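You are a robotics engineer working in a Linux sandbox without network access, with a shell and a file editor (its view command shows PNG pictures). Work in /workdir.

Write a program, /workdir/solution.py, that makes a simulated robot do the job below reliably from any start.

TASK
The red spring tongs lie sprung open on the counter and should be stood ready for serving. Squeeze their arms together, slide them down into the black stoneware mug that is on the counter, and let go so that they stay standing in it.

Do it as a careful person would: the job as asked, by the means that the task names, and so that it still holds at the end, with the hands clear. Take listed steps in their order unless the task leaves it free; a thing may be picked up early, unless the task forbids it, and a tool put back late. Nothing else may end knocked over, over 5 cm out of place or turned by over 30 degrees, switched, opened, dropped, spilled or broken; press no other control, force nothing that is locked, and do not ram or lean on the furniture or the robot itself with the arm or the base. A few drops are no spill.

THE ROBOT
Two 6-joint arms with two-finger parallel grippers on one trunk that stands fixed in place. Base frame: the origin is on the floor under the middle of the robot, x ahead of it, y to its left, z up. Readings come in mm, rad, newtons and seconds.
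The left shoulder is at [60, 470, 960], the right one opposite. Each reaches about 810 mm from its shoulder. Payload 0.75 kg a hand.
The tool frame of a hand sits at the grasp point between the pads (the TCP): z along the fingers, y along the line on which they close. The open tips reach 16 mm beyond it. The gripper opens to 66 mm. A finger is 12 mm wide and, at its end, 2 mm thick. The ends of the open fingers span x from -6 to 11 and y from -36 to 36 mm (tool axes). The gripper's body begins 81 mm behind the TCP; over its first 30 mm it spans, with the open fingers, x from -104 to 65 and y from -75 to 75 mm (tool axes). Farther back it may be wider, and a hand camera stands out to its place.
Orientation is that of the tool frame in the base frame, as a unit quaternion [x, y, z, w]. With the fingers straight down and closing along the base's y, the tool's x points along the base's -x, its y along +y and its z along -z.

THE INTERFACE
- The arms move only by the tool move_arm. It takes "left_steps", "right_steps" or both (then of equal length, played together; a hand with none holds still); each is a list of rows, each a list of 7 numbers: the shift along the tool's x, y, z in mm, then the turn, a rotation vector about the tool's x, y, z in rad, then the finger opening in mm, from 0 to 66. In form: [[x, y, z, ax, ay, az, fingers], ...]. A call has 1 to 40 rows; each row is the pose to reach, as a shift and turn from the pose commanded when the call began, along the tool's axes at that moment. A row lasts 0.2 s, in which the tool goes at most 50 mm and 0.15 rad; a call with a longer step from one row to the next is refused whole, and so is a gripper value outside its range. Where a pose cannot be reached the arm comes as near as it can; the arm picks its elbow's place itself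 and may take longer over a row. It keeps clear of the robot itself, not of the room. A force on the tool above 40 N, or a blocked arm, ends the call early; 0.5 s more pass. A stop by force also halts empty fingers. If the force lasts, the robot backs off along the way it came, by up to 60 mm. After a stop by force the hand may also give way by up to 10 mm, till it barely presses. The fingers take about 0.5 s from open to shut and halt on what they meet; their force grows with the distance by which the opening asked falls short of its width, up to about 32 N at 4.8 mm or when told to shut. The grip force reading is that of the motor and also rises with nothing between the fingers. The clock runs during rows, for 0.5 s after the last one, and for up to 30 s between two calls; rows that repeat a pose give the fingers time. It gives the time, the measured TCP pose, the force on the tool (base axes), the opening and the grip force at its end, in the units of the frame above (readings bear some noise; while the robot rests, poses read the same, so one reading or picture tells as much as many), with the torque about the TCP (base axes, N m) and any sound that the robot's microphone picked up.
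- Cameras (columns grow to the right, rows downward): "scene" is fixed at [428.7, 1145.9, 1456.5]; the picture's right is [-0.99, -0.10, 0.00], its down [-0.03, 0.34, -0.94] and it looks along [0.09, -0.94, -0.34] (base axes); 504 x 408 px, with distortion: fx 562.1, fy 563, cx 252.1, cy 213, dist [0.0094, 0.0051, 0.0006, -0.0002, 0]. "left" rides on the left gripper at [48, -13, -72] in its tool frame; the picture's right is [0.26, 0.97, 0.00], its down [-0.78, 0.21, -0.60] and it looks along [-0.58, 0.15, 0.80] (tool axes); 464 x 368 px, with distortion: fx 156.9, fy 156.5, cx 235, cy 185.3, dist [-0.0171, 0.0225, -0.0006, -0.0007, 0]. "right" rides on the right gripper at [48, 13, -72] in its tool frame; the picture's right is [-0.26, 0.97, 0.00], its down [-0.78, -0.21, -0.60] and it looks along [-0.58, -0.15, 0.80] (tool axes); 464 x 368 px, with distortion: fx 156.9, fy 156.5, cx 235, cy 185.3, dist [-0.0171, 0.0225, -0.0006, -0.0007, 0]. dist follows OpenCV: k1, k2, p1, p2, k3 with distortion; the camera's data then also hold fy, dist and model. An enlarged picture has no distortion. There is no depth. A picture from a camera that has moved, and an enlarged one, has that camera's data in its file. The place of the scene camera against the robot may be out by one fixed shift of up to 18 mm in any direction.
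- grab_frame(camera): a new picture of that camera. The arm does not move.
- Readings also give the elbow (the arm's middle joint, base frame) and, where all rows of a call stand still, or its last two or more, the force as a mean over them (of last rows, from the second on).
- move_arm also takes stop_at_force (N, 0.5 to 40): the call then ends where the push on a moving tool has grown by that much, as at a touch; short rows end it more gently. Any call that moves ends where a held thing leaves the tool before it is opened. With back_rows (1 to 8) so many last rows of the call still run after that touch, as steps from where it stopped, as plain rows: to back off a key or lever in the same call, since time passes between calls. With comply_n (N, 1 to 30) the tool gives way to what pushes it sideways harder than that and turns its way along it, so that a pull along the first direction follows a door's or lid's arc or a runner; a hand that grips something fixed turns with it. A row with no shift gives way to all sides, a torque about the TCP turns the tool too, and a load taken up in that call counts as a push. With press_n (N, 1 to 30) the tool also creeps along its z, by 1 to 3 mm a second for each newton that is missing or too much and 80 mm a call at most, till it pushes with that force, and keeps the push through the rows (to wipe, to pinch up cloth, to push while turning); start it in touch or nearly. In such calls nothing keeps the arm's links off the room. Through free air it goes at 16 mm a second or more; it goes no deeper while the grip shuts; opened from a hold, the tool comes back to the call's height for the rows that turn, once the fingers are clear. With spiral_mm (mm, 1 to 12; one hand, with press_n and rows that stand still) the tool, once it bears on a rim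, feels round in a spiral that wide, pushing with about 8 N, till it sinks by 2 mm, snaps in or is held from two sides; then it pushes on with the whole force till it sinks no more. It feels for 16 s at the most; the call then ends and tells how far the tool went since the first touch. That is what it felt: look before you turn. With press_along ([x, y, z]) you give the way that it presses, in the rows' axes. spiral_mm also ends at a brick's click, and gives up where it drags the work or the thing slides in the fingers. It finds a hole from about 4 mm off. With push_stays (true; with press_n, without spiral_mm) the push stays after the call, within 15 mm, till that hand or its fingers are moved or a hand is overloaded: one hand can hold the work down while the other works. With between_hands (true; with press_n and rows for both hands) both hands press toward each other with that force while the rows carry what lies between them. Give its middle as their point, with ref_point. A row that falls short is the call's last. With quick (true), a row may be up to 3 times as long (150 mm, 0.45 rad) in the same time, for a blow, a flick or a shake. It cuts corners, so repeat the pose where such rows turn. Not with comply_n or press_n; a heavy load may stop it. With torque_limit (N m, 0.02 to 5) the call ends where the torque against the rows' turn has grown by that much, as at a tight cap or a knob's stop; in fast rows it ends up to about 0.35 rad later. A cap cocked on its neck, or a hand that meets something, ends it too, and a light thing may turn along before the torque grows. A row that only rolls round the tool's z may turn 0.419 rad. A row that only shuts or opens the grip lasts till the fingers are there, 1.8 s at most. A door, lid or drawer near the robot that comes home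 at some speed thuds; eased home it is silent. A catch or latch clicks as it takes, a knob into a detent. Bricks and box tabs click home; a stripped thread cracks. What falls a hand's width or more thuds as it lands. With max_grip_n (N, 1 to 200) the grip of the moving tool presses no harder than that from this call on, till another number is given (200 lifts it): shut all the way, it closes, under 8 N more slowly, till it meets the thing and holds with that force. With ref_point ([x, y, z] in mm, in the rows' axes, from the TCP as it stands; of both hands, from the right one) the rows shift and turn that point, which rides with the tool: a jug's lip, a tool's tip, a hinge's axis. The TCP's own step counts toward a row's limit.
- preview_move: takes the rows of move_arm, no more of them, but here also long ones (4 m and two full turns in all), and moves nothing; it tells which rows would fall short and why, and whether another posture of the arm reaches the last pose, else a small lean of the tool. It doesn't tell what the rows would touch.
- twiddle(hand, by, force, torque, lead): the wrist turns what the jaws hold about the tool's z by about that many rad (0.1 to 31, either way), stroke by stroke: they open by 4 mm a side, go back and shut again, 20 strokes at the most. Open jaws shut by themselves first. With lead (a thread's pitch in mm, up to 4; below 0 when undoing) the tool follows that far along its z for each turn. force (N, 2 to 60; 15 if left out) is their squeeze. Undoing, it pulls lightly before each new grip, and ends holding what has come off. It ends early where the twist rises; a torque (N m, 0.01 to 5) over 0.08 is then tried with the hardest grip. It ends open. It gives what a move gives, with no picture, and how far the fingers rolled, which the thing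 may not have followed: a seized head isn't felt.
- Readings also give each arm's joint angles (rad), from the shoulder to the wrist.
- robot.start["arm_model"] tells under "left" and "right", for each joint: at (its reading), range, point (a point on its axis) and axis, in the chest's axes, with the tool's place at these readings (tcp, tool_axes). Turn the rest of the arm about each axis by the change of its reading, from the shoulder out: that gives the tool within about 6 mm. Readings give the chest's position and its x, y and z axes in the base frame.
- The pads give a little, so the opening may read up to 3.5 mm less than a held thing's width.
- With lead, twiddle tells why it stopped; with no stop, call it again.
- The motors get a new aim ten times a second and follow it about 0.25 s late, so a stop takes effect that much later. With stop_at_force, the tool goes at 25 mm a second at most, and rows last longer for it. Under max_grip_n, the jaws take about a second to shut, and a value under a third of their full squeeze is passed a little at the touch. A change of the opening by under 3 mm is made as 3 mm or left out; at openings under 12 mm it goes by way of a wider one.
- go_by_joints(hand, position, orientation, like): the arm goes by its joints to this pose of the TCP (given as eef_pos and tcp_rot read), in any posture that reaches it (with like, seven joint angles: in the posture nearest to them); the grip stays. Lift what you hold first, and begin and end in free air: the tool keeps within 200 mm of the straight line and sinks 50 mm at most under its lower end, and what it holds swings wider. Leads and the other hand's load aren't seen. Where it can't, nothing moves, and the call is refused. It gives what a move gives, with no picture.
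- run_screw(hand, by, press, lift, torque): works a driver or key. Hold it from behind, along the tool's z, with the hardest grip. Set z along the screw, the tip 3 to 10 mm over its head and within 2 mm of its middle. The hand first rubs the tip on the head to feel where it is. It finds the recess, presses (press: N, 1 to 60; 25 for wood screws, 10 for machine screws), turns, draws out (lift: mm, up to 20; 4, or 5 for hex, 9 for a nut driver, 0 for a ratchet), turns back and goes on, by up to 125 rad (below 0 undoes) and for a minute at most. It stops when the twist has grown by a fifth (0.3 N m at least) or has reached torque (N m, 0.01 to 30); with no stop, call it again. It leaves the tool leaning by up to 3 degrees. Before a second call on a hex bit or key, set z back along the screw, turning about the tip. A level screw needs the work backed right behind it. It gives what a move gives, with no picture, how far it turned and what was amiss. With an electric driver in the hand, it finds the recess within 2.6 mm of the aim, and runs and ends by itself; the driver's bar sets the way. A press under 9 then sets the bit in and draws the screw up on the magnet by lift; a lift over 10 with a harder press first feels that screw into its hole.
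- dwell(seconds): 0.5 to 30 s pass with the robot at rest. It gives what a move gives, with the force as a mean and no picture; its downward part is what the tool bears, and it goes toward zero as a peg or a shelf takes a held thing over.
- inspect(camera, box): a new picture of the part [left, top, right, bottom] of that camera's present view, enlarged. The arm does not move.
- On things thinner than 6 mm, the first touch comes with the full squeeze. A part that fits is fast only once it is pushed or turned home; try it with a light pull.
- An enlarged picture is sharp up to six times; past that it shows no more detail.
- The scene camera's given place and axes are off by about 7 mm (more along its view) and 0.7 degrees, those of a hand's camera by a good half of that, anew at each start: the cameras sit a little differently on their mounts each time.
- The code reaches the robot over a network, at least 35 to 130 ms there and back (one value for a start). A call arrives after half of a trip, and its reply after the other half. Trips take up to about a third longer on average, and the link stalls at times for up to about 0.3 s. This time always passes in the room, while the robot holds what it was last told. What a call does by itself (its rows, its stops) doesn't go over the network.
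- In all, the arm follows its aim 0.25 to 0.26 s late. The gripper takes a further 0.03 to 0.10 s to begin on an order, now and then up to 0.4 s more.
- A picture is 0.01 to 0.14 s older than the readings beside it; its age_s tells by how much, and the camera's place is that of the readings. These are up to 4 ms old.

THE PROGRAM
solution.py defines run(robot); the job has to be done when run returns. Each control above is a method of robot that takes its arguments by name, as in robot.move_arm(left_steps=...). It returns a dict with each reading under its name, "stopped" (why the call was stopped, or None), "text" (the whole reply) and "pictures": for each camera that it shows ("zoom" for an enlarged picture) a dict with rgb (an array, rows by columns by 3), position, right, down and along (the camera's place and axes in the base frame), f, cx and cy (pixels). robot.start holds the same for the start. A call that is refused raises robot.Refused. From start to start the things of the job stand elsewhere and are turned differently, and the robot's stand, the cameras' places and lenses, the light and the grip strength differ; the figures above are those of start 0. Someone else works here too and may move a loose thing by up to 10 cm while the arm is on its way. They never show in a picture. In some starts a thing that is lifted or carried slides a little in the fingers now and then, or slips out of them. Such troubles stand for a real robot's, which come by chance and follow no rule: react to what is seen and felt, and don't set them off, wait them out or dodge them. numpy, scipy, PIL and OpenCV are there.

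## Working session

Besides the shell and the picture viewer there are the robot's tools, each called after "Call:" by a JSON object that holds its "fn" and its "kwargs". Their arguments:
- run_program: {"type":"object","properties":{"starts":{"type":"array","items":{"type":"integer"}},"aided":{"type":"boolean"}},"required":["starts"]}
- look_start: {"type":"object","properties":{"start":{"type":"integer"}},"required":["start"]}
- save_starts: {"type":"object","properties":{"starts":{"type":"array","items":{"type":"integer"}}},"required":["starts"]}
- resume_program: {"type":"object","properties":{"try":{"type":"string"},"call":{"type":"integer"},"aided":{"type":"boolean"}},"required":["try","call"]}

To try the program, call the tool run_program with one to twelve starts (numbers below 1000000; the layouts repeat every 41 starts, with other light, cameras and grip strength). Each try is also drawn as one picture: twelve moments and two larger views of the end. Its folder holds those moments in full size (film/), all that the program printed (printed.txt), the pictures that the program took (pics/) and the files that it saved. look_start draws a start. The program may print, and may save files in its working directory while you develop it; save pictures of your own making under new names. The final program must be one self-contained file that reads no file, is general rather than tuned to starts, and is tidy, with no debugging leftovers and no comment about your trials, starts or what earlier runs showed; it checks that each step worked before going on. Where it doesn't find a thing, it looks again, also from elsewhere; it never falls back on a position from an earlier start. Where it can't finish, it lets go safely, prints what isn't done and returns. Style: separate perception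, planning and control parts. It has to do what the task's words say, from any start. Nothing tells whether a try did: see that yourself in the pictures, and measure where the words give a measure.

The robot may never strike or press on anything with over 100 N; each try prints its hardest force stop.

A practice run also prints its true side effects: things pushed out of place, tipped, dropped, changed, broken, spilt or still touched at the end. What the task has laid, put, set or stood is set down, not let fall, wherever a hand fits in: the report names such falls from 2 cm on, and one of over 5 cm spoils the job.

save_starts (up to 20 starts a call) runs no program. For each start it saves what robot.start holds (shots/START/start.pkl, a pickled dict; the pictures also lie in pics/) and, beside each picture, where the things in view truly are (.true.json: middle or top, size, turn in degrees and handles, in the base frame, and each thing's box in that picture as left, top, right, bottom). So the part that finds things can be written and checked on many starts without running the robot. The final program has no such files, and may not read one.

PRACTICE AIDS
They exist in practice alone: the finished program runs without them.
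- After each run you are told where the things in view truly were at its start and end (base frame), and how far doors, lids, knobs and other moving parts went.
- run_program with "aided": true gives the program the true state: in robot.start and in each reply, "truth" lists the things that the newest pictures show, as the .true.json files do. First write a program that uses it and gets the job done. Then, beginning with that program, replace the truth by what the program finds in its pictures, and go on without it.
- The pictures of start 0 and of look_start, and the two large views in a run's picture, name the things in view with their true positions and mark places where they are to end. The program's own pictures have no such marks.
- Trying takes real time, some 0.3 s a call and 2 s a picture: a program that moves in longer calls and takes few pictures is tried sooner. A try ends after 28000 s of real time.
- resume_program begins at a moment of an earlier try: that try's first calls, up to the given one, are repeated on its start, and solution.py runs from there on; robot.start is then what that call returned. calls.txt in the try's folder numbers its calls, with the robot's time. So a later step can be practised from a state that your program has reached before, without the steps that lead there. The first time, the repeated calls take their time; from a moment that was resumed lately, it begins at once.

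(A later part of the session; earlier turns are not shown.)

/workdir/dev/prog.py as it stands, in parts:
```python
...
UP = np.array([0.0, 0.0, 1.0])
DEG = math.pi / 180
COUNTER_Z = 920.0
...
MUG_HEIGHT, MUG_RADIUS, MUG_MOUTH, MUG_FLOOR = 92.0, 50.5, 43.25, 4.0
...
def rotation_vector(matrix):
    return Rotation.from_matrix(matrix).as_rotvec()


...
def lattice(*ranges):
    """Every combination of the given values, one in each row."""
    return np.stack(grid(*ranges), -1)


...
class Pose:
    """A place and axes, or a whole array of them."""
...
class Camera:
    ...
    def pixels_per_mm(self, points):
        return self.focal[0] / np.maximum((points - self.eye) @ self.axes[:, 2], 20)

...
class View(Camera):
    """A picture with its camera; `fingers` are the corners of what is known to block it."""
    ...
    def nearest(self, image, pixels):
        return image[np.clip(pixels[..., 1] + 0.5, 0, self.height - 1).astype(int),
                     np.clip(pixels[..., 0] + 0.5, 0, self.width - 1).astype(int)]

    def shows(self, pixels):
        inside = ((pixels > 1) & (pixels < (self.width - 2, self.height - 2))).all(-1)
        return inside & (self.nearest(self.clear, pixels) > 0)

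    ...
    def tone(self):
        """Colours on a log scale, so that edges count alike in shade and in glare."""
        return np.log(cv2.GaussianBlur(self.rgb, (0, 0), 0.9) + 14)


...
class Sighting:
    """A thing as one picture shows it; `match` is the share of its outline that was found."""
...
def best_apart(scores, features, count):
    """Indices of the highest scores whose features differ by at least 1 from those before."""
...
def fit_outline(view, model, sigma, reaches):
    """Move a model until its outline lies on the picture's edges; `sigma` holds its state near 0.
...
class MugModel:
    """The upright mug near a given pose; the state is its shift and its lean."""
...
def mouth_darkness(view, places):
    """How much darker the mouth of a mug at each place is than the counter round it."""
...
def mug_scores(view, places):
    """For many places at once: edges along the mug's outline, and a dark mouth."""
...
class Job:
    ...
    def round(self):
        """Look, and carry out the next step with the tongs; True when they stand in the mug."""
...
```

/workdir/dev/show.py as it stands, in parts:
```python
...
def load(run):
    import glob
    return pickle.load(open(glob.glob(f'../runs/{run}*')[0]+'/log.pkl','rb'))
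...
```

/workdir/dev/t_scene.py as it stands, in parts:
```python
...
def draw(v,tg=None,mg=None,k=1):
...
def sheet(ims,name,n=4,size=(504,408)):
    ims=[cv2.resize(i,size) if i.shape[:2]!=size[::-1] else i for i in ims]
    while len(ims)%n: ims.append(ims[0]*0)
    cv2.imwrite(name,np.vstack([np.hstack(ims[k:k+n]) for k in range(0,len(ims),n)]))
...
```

View /workdir/m.png

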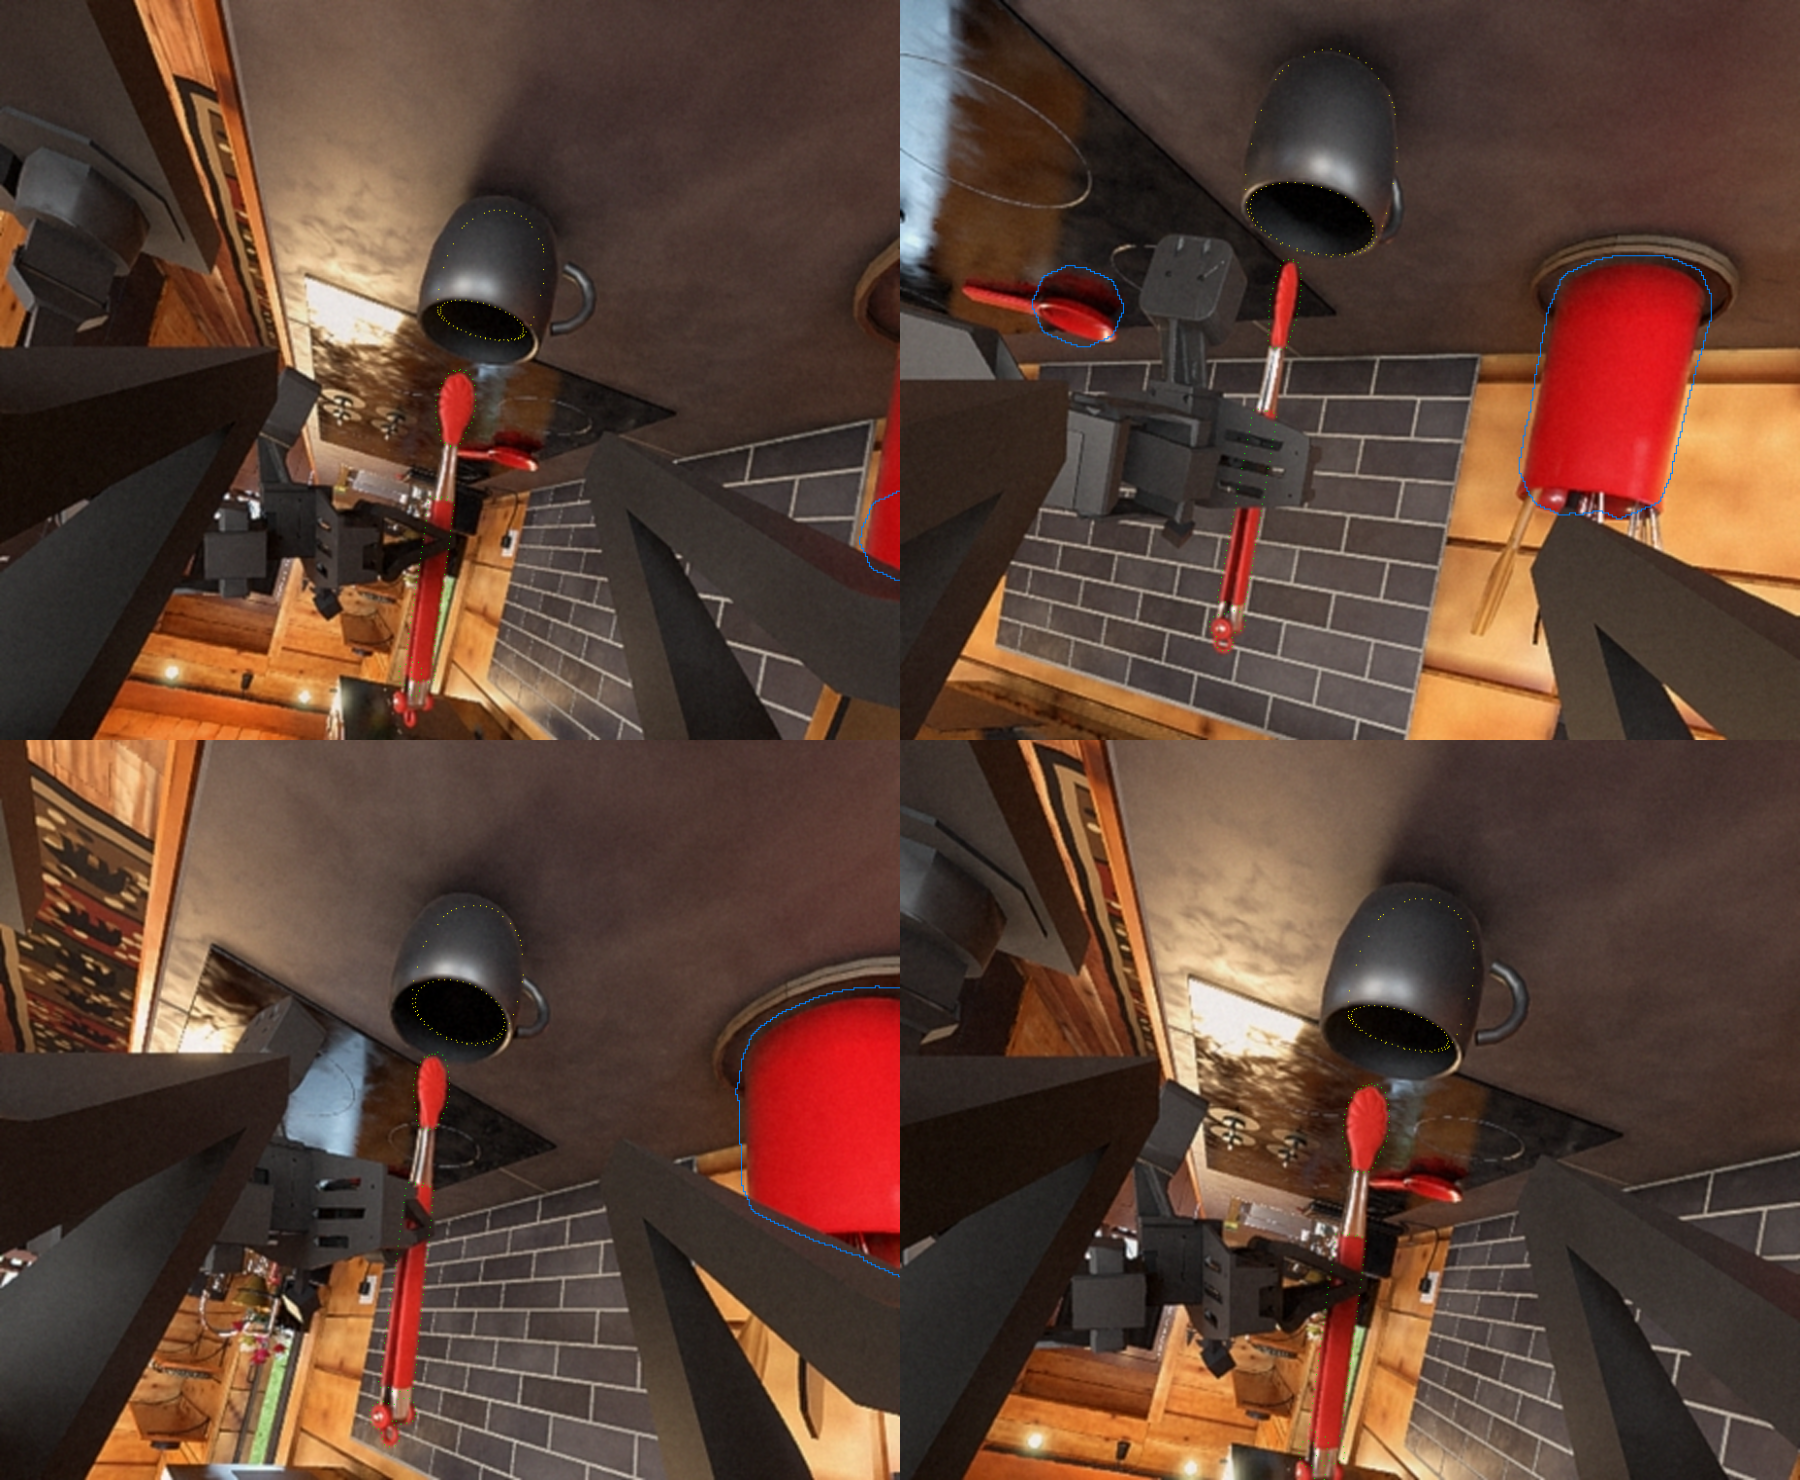

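```bash
cd /workdir/dev; cat > t_36b.py <<'P'
from t_scene import *
from PIL import Image
np.set_printoptions(precision=1,suppress=True)
def pic(n,d='../runs/035_start36/pics'):
    import glob
    f=glob.glob(f'{d}/{n:03d}_*.json')[0]; j=json.load(open(f)); j['rgb']=np.array(Image.open(f[:-5]+'.png').convert('RGB')); return j
def cands(view, guess, doubt, offs, n=8):
    step = max(2, int(view.pixels_per_mm(guess) * 3))
    pixels = lattice(np.arange(0, view.width, step), np.arange(0, view.height, step))
    grey = view.tone.mean(-1)
    dark = grey < cv2.blur(grey, (40 * step + 1, 40 * step + 1)) - 0.1
    rays = view.rays(pixels[view.nearest(dark, pixels) & view.shows(pixels)])
    rays = rays[rays[:, 2] < -0.02]
    places = np.vstack([view.eye + rays * (COUNTER_Z + MUG_HEIGHT + off - view.eye[2]) / rays[:, 2:]
                        for off in offs]) - UP * MUG_HEIGHT
    places = places[np.linalg.norm((places - guess)[:, :2], axis=1) < doubt]
    places = places[mouth_darkness(view, places) > 0.2]
    sc=mug_scores(view, places); out=[]
    for i in best_apart(sc, places / 40, n):
        wide = float(np.clip(8 * view.pixels_per_mm(places[i]), 3, 16))
        model = MugModel(Pose(places[i], np.eye(3)))
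        state, match = fit_outline(view, model, (40, 40, 25, 3 * DEG, 3 * DEG),
                                   (wide, wide, 0.6 * wide, 3, 2, 2))
        pose = model.pose(state)
        print('   ',places[i],round(sc[i],2),'->',pose.p,np.degrees(rotation_vector(pose.R)),round(match,2),round(mouth_darkness(view, pose.p[None])[0],2)); out.append(Sighting(pose,match))
    return out
mugp=np.array([544,-125,920.]); ims=[]
for n in (73,75,78,80):
    v=View(pic(n)); print(n)
    for offs in ((-24,-8,8,24),(-40,-24,-8,8,24,40,56)):
        print('  ',offs); o=cands(v,mugp,130,offs)
    ims.append(draw(v,None,max(o,key=lambda s:s.match),2))
sheet(ims,'../m.png',2,(900,740))
P
python3 t_36b.py
```

```text
73
   (-24, -8, 8, 24)
    [ 557.1 -154.7  944. ] 0.76 -> [ 553.2 -143.8  948.7] [0.8 1.9 0. ] 0.54 1.24
    [ 582.2 -224.5  912. ] 0.72 -> [ 574.8 -228.   907.8] [1.6 2.2 0. ] 0.62 1.37
    [ 569.4 -189.9  928. ] 0.7 -> [ 562.7 -180.1  926.7] [4.2 2.7 0. ] 0.59 1.35
    [ 557.1 -254.   896. ] 0.54 -> [ 557.2 -249.4  897.3] [0.4 0.  0. ] 0.38 1.37
    [ 535.6 -221.   928. ] 0.46 -> [ 533.4 -206.   936. ] [-0.6 -1.   0. ] 0.21 1.18
    [ 521.1 -178.6  944. ] 0.39 -> [ 519.4 -159.4  954.7] [0.5 0.3 0. ] 0.21 1.15
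    [ 558.1 -114.5  944. ] 0.38 -> [ 554.7 -122.7  945.3] [-0.9  0.4  0. ] 0.34 0.89
    [ 566.6 -249.9  944. ] 0.34 -> [ 570.2 -257.5  942.5] [-0.   0.6  0. ] 0.32 0.37
   (-40, -24, -8, 8, 24, 40, 56)
    [ 550.  -122.7  960. ] 0.8 -> [ 549.6 -130.1  965.3] [-5.9  0.1  0. ] 0.81 0.79
    [ 566.4 -182.2  928. ] 0.73 -> [ 562.6 -180.1  926.8] [4.2 2.8 0. ] 0.59 1.36
    [ 582.2 -224.5  912. ] 0.72 -> [ 574.8 -228.   907.8] [1.6 2.2 0. ] 0.62 1.37
    [536.1 -88.6 976. ] 0.67 -> [540.4 -97.5 975.9] [-2.8 -0.1  0. ] 0.5 1.1
    [ 557.1 -254.   896. ] 0.54 -> [ 557.2 -249.4  897.3] [0.4 0.  0. ] 0.38 1.37
    [ 541.5 -213.5  928. ] 0.48 -> [ 538.9 -203.   932.9] [-0. -1.  0.] 0.27 1.32
    [ 537. -159.  944.] 0.46 -> [ 534.4 -149.8  950.4] [ 0.4 -1.2  0. ] 0.27 1.25
    [ 668.6 -107.3  976. ] 0.44 -> [ 682.5 -125.5  972.5] [ 1.2 -0.5  0. ] 0.43 0.58
75
   (-24, -8, 8, 24)
    [ 513.8 -180.4  896. ] 0.66 -> [ 478.6 -163.9  918.5] [-4.   3.9  0. ] 0.65 1.0
    [ 463.  -142.9  928. ] 0.65 -> [ 476.2 -161.9  920.1] [-4.   3.9  0. ] 0.68 1.05
    [ 432.8 -120.2  944. ] 0.49 -> [ 432.8 -122.1  947.2] [-0.8  1.8  0. ] 0.47 1.28
    [ 500.8 -142.6  912. ] 0.42 -> [ 502.9 -145.   910.9] [-0.3  0.7  0. ] 0.3 1.0
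    [ 553.  -209.5  928. ] 0.39 -> [ 553.8 -215.3  927.2] [-1.1  2.4  0. ] 0.28 0.48
    [ 588.  -238.8  912. ] 0.39 -> [ 592.4 -249.2  907.1] [-0.2  0.7  0. ] 0.3 0.4
    [ 524.2 -184.4  944. ] 0.38 -> [ 526.8 -184.2  944.1] [0.8 2.5 0. ] 0.28 0.42
    [ 471.5 -181.4  912. ] 0.37 -> [ 468.1 -180.6  915.4] [-0.2  0.1  0. ] 0.21 0.51
   (-40, -24, -8, 8, 24, 40, 56)
    [ 532.7 -194.5  880. ] 0.7 -> [ 518.6 -182.5  891.4] [0.5 2.  0. ] 0.53 1.42
    [ 463.  -142.9  928. ] 0.65 -> [ 476.2 -161.9  920.1] [-4.   3.9  0. ] 0.68 1.05
    [ 494.3 -169.1  912. ] 0.64 -> [ 477.7 -163.3  919.1] [-4.1  3.9  0. ] 0.66 1.01
    [ 416.5 -109.3  960. ] 0.53 -> [ 417.2 -113.4  957.1] [0.1 1.1 0. ] 0.34 0.76
    [ 553.  -209.5  928. ] 0.39 -> [ 553.8 -215.3  927.2] [-1.1  2.4  0. ] 0.28 0.48
    [ 588.  -238.8  912. ] 0.39 -> [ 592.4 -249.2  907.1] [-0.2  0.7  0. ] 0.3 0.4
    [ 524.2 -184.4  944. ] 0.38 -> [ 526.8 -184.2  944.1] [0.8 2.5 0. ] 0.28 0.42
    [ 462.  -153.9  976. ] 0.36 -> [ 458.9 -155.   975.9] [1.7 0.4 0. ] 0.34 0.53
78
   (-24, -8, 8, 24)
    [ 537.3 -169.9  928. ] 0.82 -> [ 534.2 -172.7  925.2] [0. 4. 0.] 0.6 1.58
    [ 563.1 -204.4  896. ] 0.74 -> [ 562.8 -199.8  898.3] [ 0.8 -0.3  0. ] 0.66 1.52
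    [ 561.3 -248.5  896. ] 0.59 -> [ 568.  -258.6  888.5] [-0.8 -0.5  0. ] 0.42 1.11
    [ 526.6 -134.1  944. ] 0.54 -> [ 527.1 -138.8  942.5] [-1.   0.7  0. ] 0.36 1.58
    [ 527.  -211.4  912. ] 0.42 -> [ 528.6 -218.   904.5] [-1.   0.4  0. ] 0.25 1.4
    [ 574.5 -161.1  912. ] 0.39 -> [ 569.4 -157.2  910.6] [-0.4 -0.8  0. ] 0.35 0.97
    [ 499.7 -172.2  944. ] 0.36 -> [ 497.3 -171.1  945.9] [ 1.5 -0.2  0. ] 0.19 1.11
    [ 604.5 -205.3  896. ] 0.32 -> [ 607.1 -212.6  891.3] [0.7 0.2 0. ] 0.23 0.85
   (-40, -24, -8, 8, 24, 40, 56)
    [ 537.3 -169.9  928. ] 0.82 -> [ 534.2 -172.7  925.2] [0. 4. 0.] 0.6 1.58
    [ 522.7 -142.8  960. ] 0.78 -> [ 520.8 -145.7  962.5] [-5.6  0.6  0. ] 0.91 1.34
    [ 563.1 -204.4  896. ] 0.74 -> [ 562.8 -199.8  898.3] [ 0.8 -0.3  0. ] 0.66 1.52
    [ 561.8 -242.1  880. ] 0.66 -> [ 550.  -219.9  896.4] [0. 2. 0.] 0.54 1.62
    [ 503.8 -110.8  976. ] 0.59 -> [ 502.6 -111.2  981.8] [-0.5  0.2  0. ] 0.49 1.5
    [ 597.7 -221.4  880. ] 0.46 -> [ 594.7 -222.9  879.3] [-0.5  0.8  0. ] 0.31 1.55
    [ 606.5 -209.4  976. ] 0.43 -> [ 615.4 -225.4  970.2] [1.8 0.1 0. ] 0.44 0.67
    [ 527.  -211.4  912. ] 0.43 -> [ 528.6 -218.   904.5] [-1.   0.4  0. ] 0.25 1.4
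80
   (-24, -8, 8, 24)
    [ 570.8 -187.7  928. ] 0.72 -> [ 566.1 -166.3  937.5] [ 1.  -0.1  0. ] 0.59 1.28
    [ 560.7 -149.4  944. ] 0.72 -> [ 564.1 -161.3  939.6] [1.1 0.1 0. ] 0.54 1.29
    [ 583.4 -222.9  912. ] 0.71 -> [ 580.1 -223.6  907.1] [3.4 1.4 0. ] 0.6 1.48
    [ 555.3 -252.2  896. ] 0.5 -> [ 563.3 -255.   897.2] [ 0.8 -0.4  0. ] 0.43 1.47
    [ 544.4 -221.1  928. ] 0.48 -> [ 551.9 -225.5  927.6] [-1.  -0.8  0. ] 0.3 1.24
    [ 534.4 -182.6  944. ] 0.44 -> [ 542.  -174.7  943.5] [ 0.6 -0.6  0. ] 0.31 1.31
    [ 624.8 -214.6  912. ] 0.33 -> [ 632.6 -222.6  910. ] [-0.2 -1.   0. ] 0.17 0.43
    [539.6 -78.2 896. ] 0.32 -> [542.9 -92.4 885.9] [-0.1  0.3  0. ] 0.27 0.42
   (-40, -24, -8, 8, 24, 40, 56)
    [ 551.2 -127.4  960. ] 0.77 -> [ 549.4 -130.   965.8] [-6.4  0.4  0. ] 0.84 0.77
    [ 570.8 -187.7  928. ] 0.72 -> [ 566.1 -166.3  937.5] [ 1.  -0.1  0. ] 0.59 1.28
    [ 583.4 -222.9  912. ] 0.71 -> [ 580.1 -223.6  907.1] [3.4 1.4 0. ] 0.6 1.48
    [535.6 -86.4 976. ] 0.67 -> [538.1 -99.1 975. ] [-3.   1.5  0. ] 0.52 1.19
    [ 536.9 -170.   944. ] 0.5 -> [ 538.1 -174.6  942.3] [-1.5  0.6  0. ] 0.25 1.3
    [ 555.3 -252.2  896. ] 0.5 -> [ 563.3 -255.   897.2] [ 0.8 -0.4  0. ] 0.43 1.47
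    [ 544.4 -221.1  928. ] 0.49 -> [ 551.9 -225.5  927.6] [-1.  -0.8  0. ] 0.3 1.24
    [ 669.4 -104.4  976. ] 0.47 -> [ 672.9 -112.3  975.6] [2.7 0.4 0. ] 0.42 0.62
```

View /workdir/m.png

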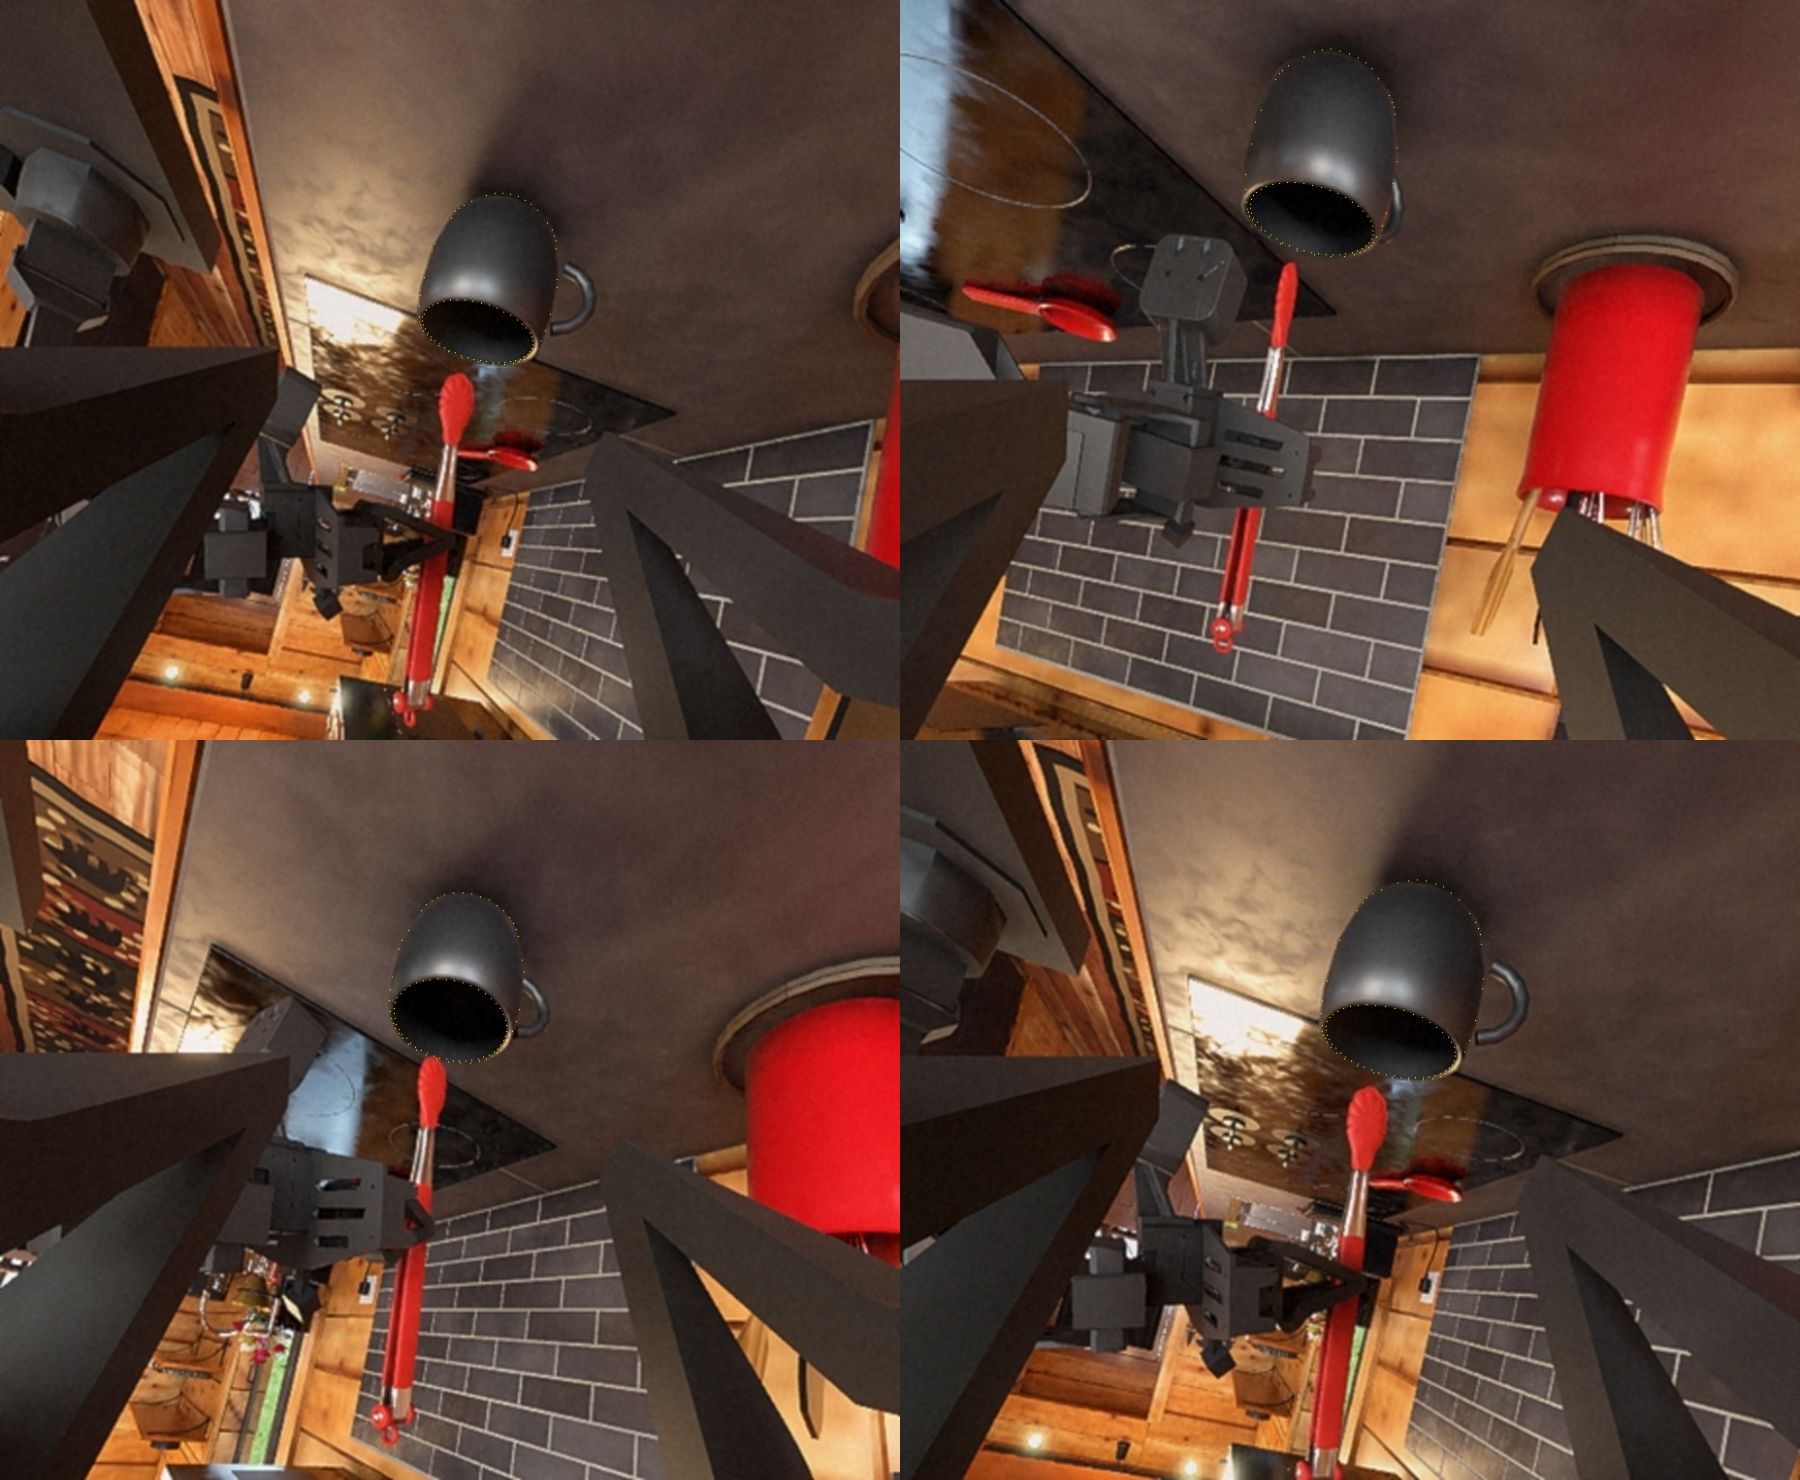

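```bash
cd /workdir/dev; cat footer.py; ls ../runs | wc -l; ls ../runs/*/log.pkl | wc -l; nproc; ls ../runs/*/log.pkl | sed 's/.*runs.//;s/_start.*//' | uniq -c
```

```text
# ---------------- dev only ----------------
import pickle, time, traceback
_LOG=[]; _EV=[]
class _Proxy:
    def __init__(s,r):
        s._r=r; s.start=dict(r.start); s.Refused=r.Refused
        if len(s.start.get('pictures') or {})<3:
            s.start['pictures']={c:r.grab_frame(camera=c)['pictures'][c] for c in ('scene','left','right')}
        _LOG.append(('start',{},s.start))
    def __getattr__(s,n):
        def f(**k):
            o=getattr(s._r,n)(**k); _LOG.append((n,k,o))
            if o.get('stopped'): _say('STOP',o['stopped'][:150])
            return o
        return f
def _say(*a): _EV.append(' '.join([f'[{len(_LOG)-1}]']+[str(x) for x in a]))
def _truth():
    T={}
    for n,k,o in _LOG:
        for t in o.get('truth',[]) or []: T[t['name']]=t
    return T
def _wrap(name):
    fn=globals()[name]
    def g(view,*a):
        t0=time.process_time(); r=fn(view,*a); T=_truth(); e=''
        _LOG[-1][2].setdefault('fits',[]).append((name,[(x.p,x.R) if isinstance(x,Pose) else x for x in a],None if r.pose is None else (r.pose.p,r.pose.R),r.match,r.spread))
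        if r.pose is not None:
            if 'mug' in name:
                e=f'{r.pose.p.round()} lean {np.round(r.pose.R[:2,2]/DEG)}'
                if 'fat mug' in T: e+=f" err {(r.pose.p-T['fat mug']['top']+[0,0,4]).round()}"
            else:
                e=f'{r.pose.along(93.5).round()} dir {r.pose.R[:,0].round(2)} sp {r.spread:.3f}'
                if 'handles' in T.get('tongs',{}): e+=f" err {(r.pose.along(93.5)-T['tongs']['handles'][0]).round()}"
        _say(name,_LOG[-1][1].get('camera'),_LOG[-1][0][:4],f'{r.match:.2f}',e,f'{time.process_time()-t0:.1f}s')
        return r
    globals()[name]=g
for _n in ('find_mug','find_lying_tongs','track_lying_tongs','find_held_tongs','find_standing_tongs'): _wrap(_n)
def _wrapm(cls,name,fmt):
    fn=getattr(cls,name)
    def g(s,*a,**k):
        r=fn(s,*a,**k); _say(name,fmt(s,r,*a,**k)); return r
    setattr(cls,name,g)
_wrapm(Job,'plan',lambda s,p,*a:f'{p.hand} s{p.grasp.station:.0f} p{p.grasp.pitch/DEG:.0f} r{p.grasp.roll/DEG:.0f} f{p.grasp.flip/3:.0f} {p.step.name} {None if p.shift is None else p.shift.round()}')
_wrapm(Arm,'follow',lambda s,r,path,*a,**k:f"{s.hand} {s.tool.p.round()} err {(s.tool.p-s.kinematics.forward(path[-1]).p).round(1)} q {s.joints.round(1)} F{np.linalg.norm(s.rig.reading[s.hand+'_force']):.0f} gap {s.gap} t{s.rig.reading['clock']}")
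_wrapm(Arm,'grip',lambda s,r,*a,**k:f"{s.hand} gap {s.gap} {s.rig.reading[s.hand+'_gripper_force']}")
def _true_foot():
    T=_truth()
    return f"true foot {T['tongs']['foot_top_z'][0]-920} tilt {T['tongs']['tilt']}" if 'tongs' in T else ''
_corrected=corrected
def corrected(t,st,sg,g):
    r=_corrected(t,st,sg,g); _say('corrected',f"tips {t.along(260).round()} -> {r[0].along(260).round()} spin {(rotation_vector(t.R.T@r[0].R)/DEG).round()} misfit {r[1]:.1f} from {[x.tongs.along(260).round().tolist() for x in g]} {_true_foot()}"); return r
_stays=mug_stays
def mug_stays(mug,a,b):
    m=[fit_outline(v, MugModel(mug), np.array([1, 1, 1, 0.2 * DEG, 0.2 * DEG]), (2, 2))[1] for v in (a,b)]
    r=_stays(mug,a,b); _say('stays',r,f'{m[1]:.2f}/{m[0]:.2f}'); _LOG[-1][2].setdefault('fits',[]).append(('mug_stays',[],(mug.p,mug.R),m[1],0)); return r
_wrapm(Arm,'touch_down',lambda s,r:f"{s.tool.p.round()} F{np.round(s.rig.reading[s.hand+'_force'])} t{s.rig.reading['clock']}")
_wrapm(Job,'lower',lambda s,r,arm,*a,**k:f"{r} tips {((arm.tool@arm.held).along(260)-s.mug).round()}")
_run=run
def run(robot):
    try: _run(_Proxy(robot))
    except Exception: _say(traceback.format_exc()); print(traceback.format_exc()[-600:])
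    finally:
        open('events.txt','w').write('\n'.join(_EV)+'\n')
        pickle.dump(_LOG,open('log.pkl','wb'))
_wrapm(Job,'locate_edge',lambda s,r:f"{r}")
_wrapm(Job,'approach',lambda s,r,*a:f"neighbours {len(r[2])} gap {neighbour_gap(r[1].place(FOOTPRINT),r[2]):.0f}")
_wrapm(Planner,'sidestep',lambda s,r,*a:f"{r.round()}")
161
146
2
      1 004
      1 005
      2 006
      1 007
      1 008
      3 009
      6 010
      6 011
      8 012
     10 013
     10 014
      8 015
      5 016
      1 017
      1 018
      1 019
      1 020
      1 021
      1 022
      1 023
      1 024
      1 025
      1 026
      8 027
      1 028
      5 029
     12 030
     12 031
     12 032
     12 033
     12 034
```

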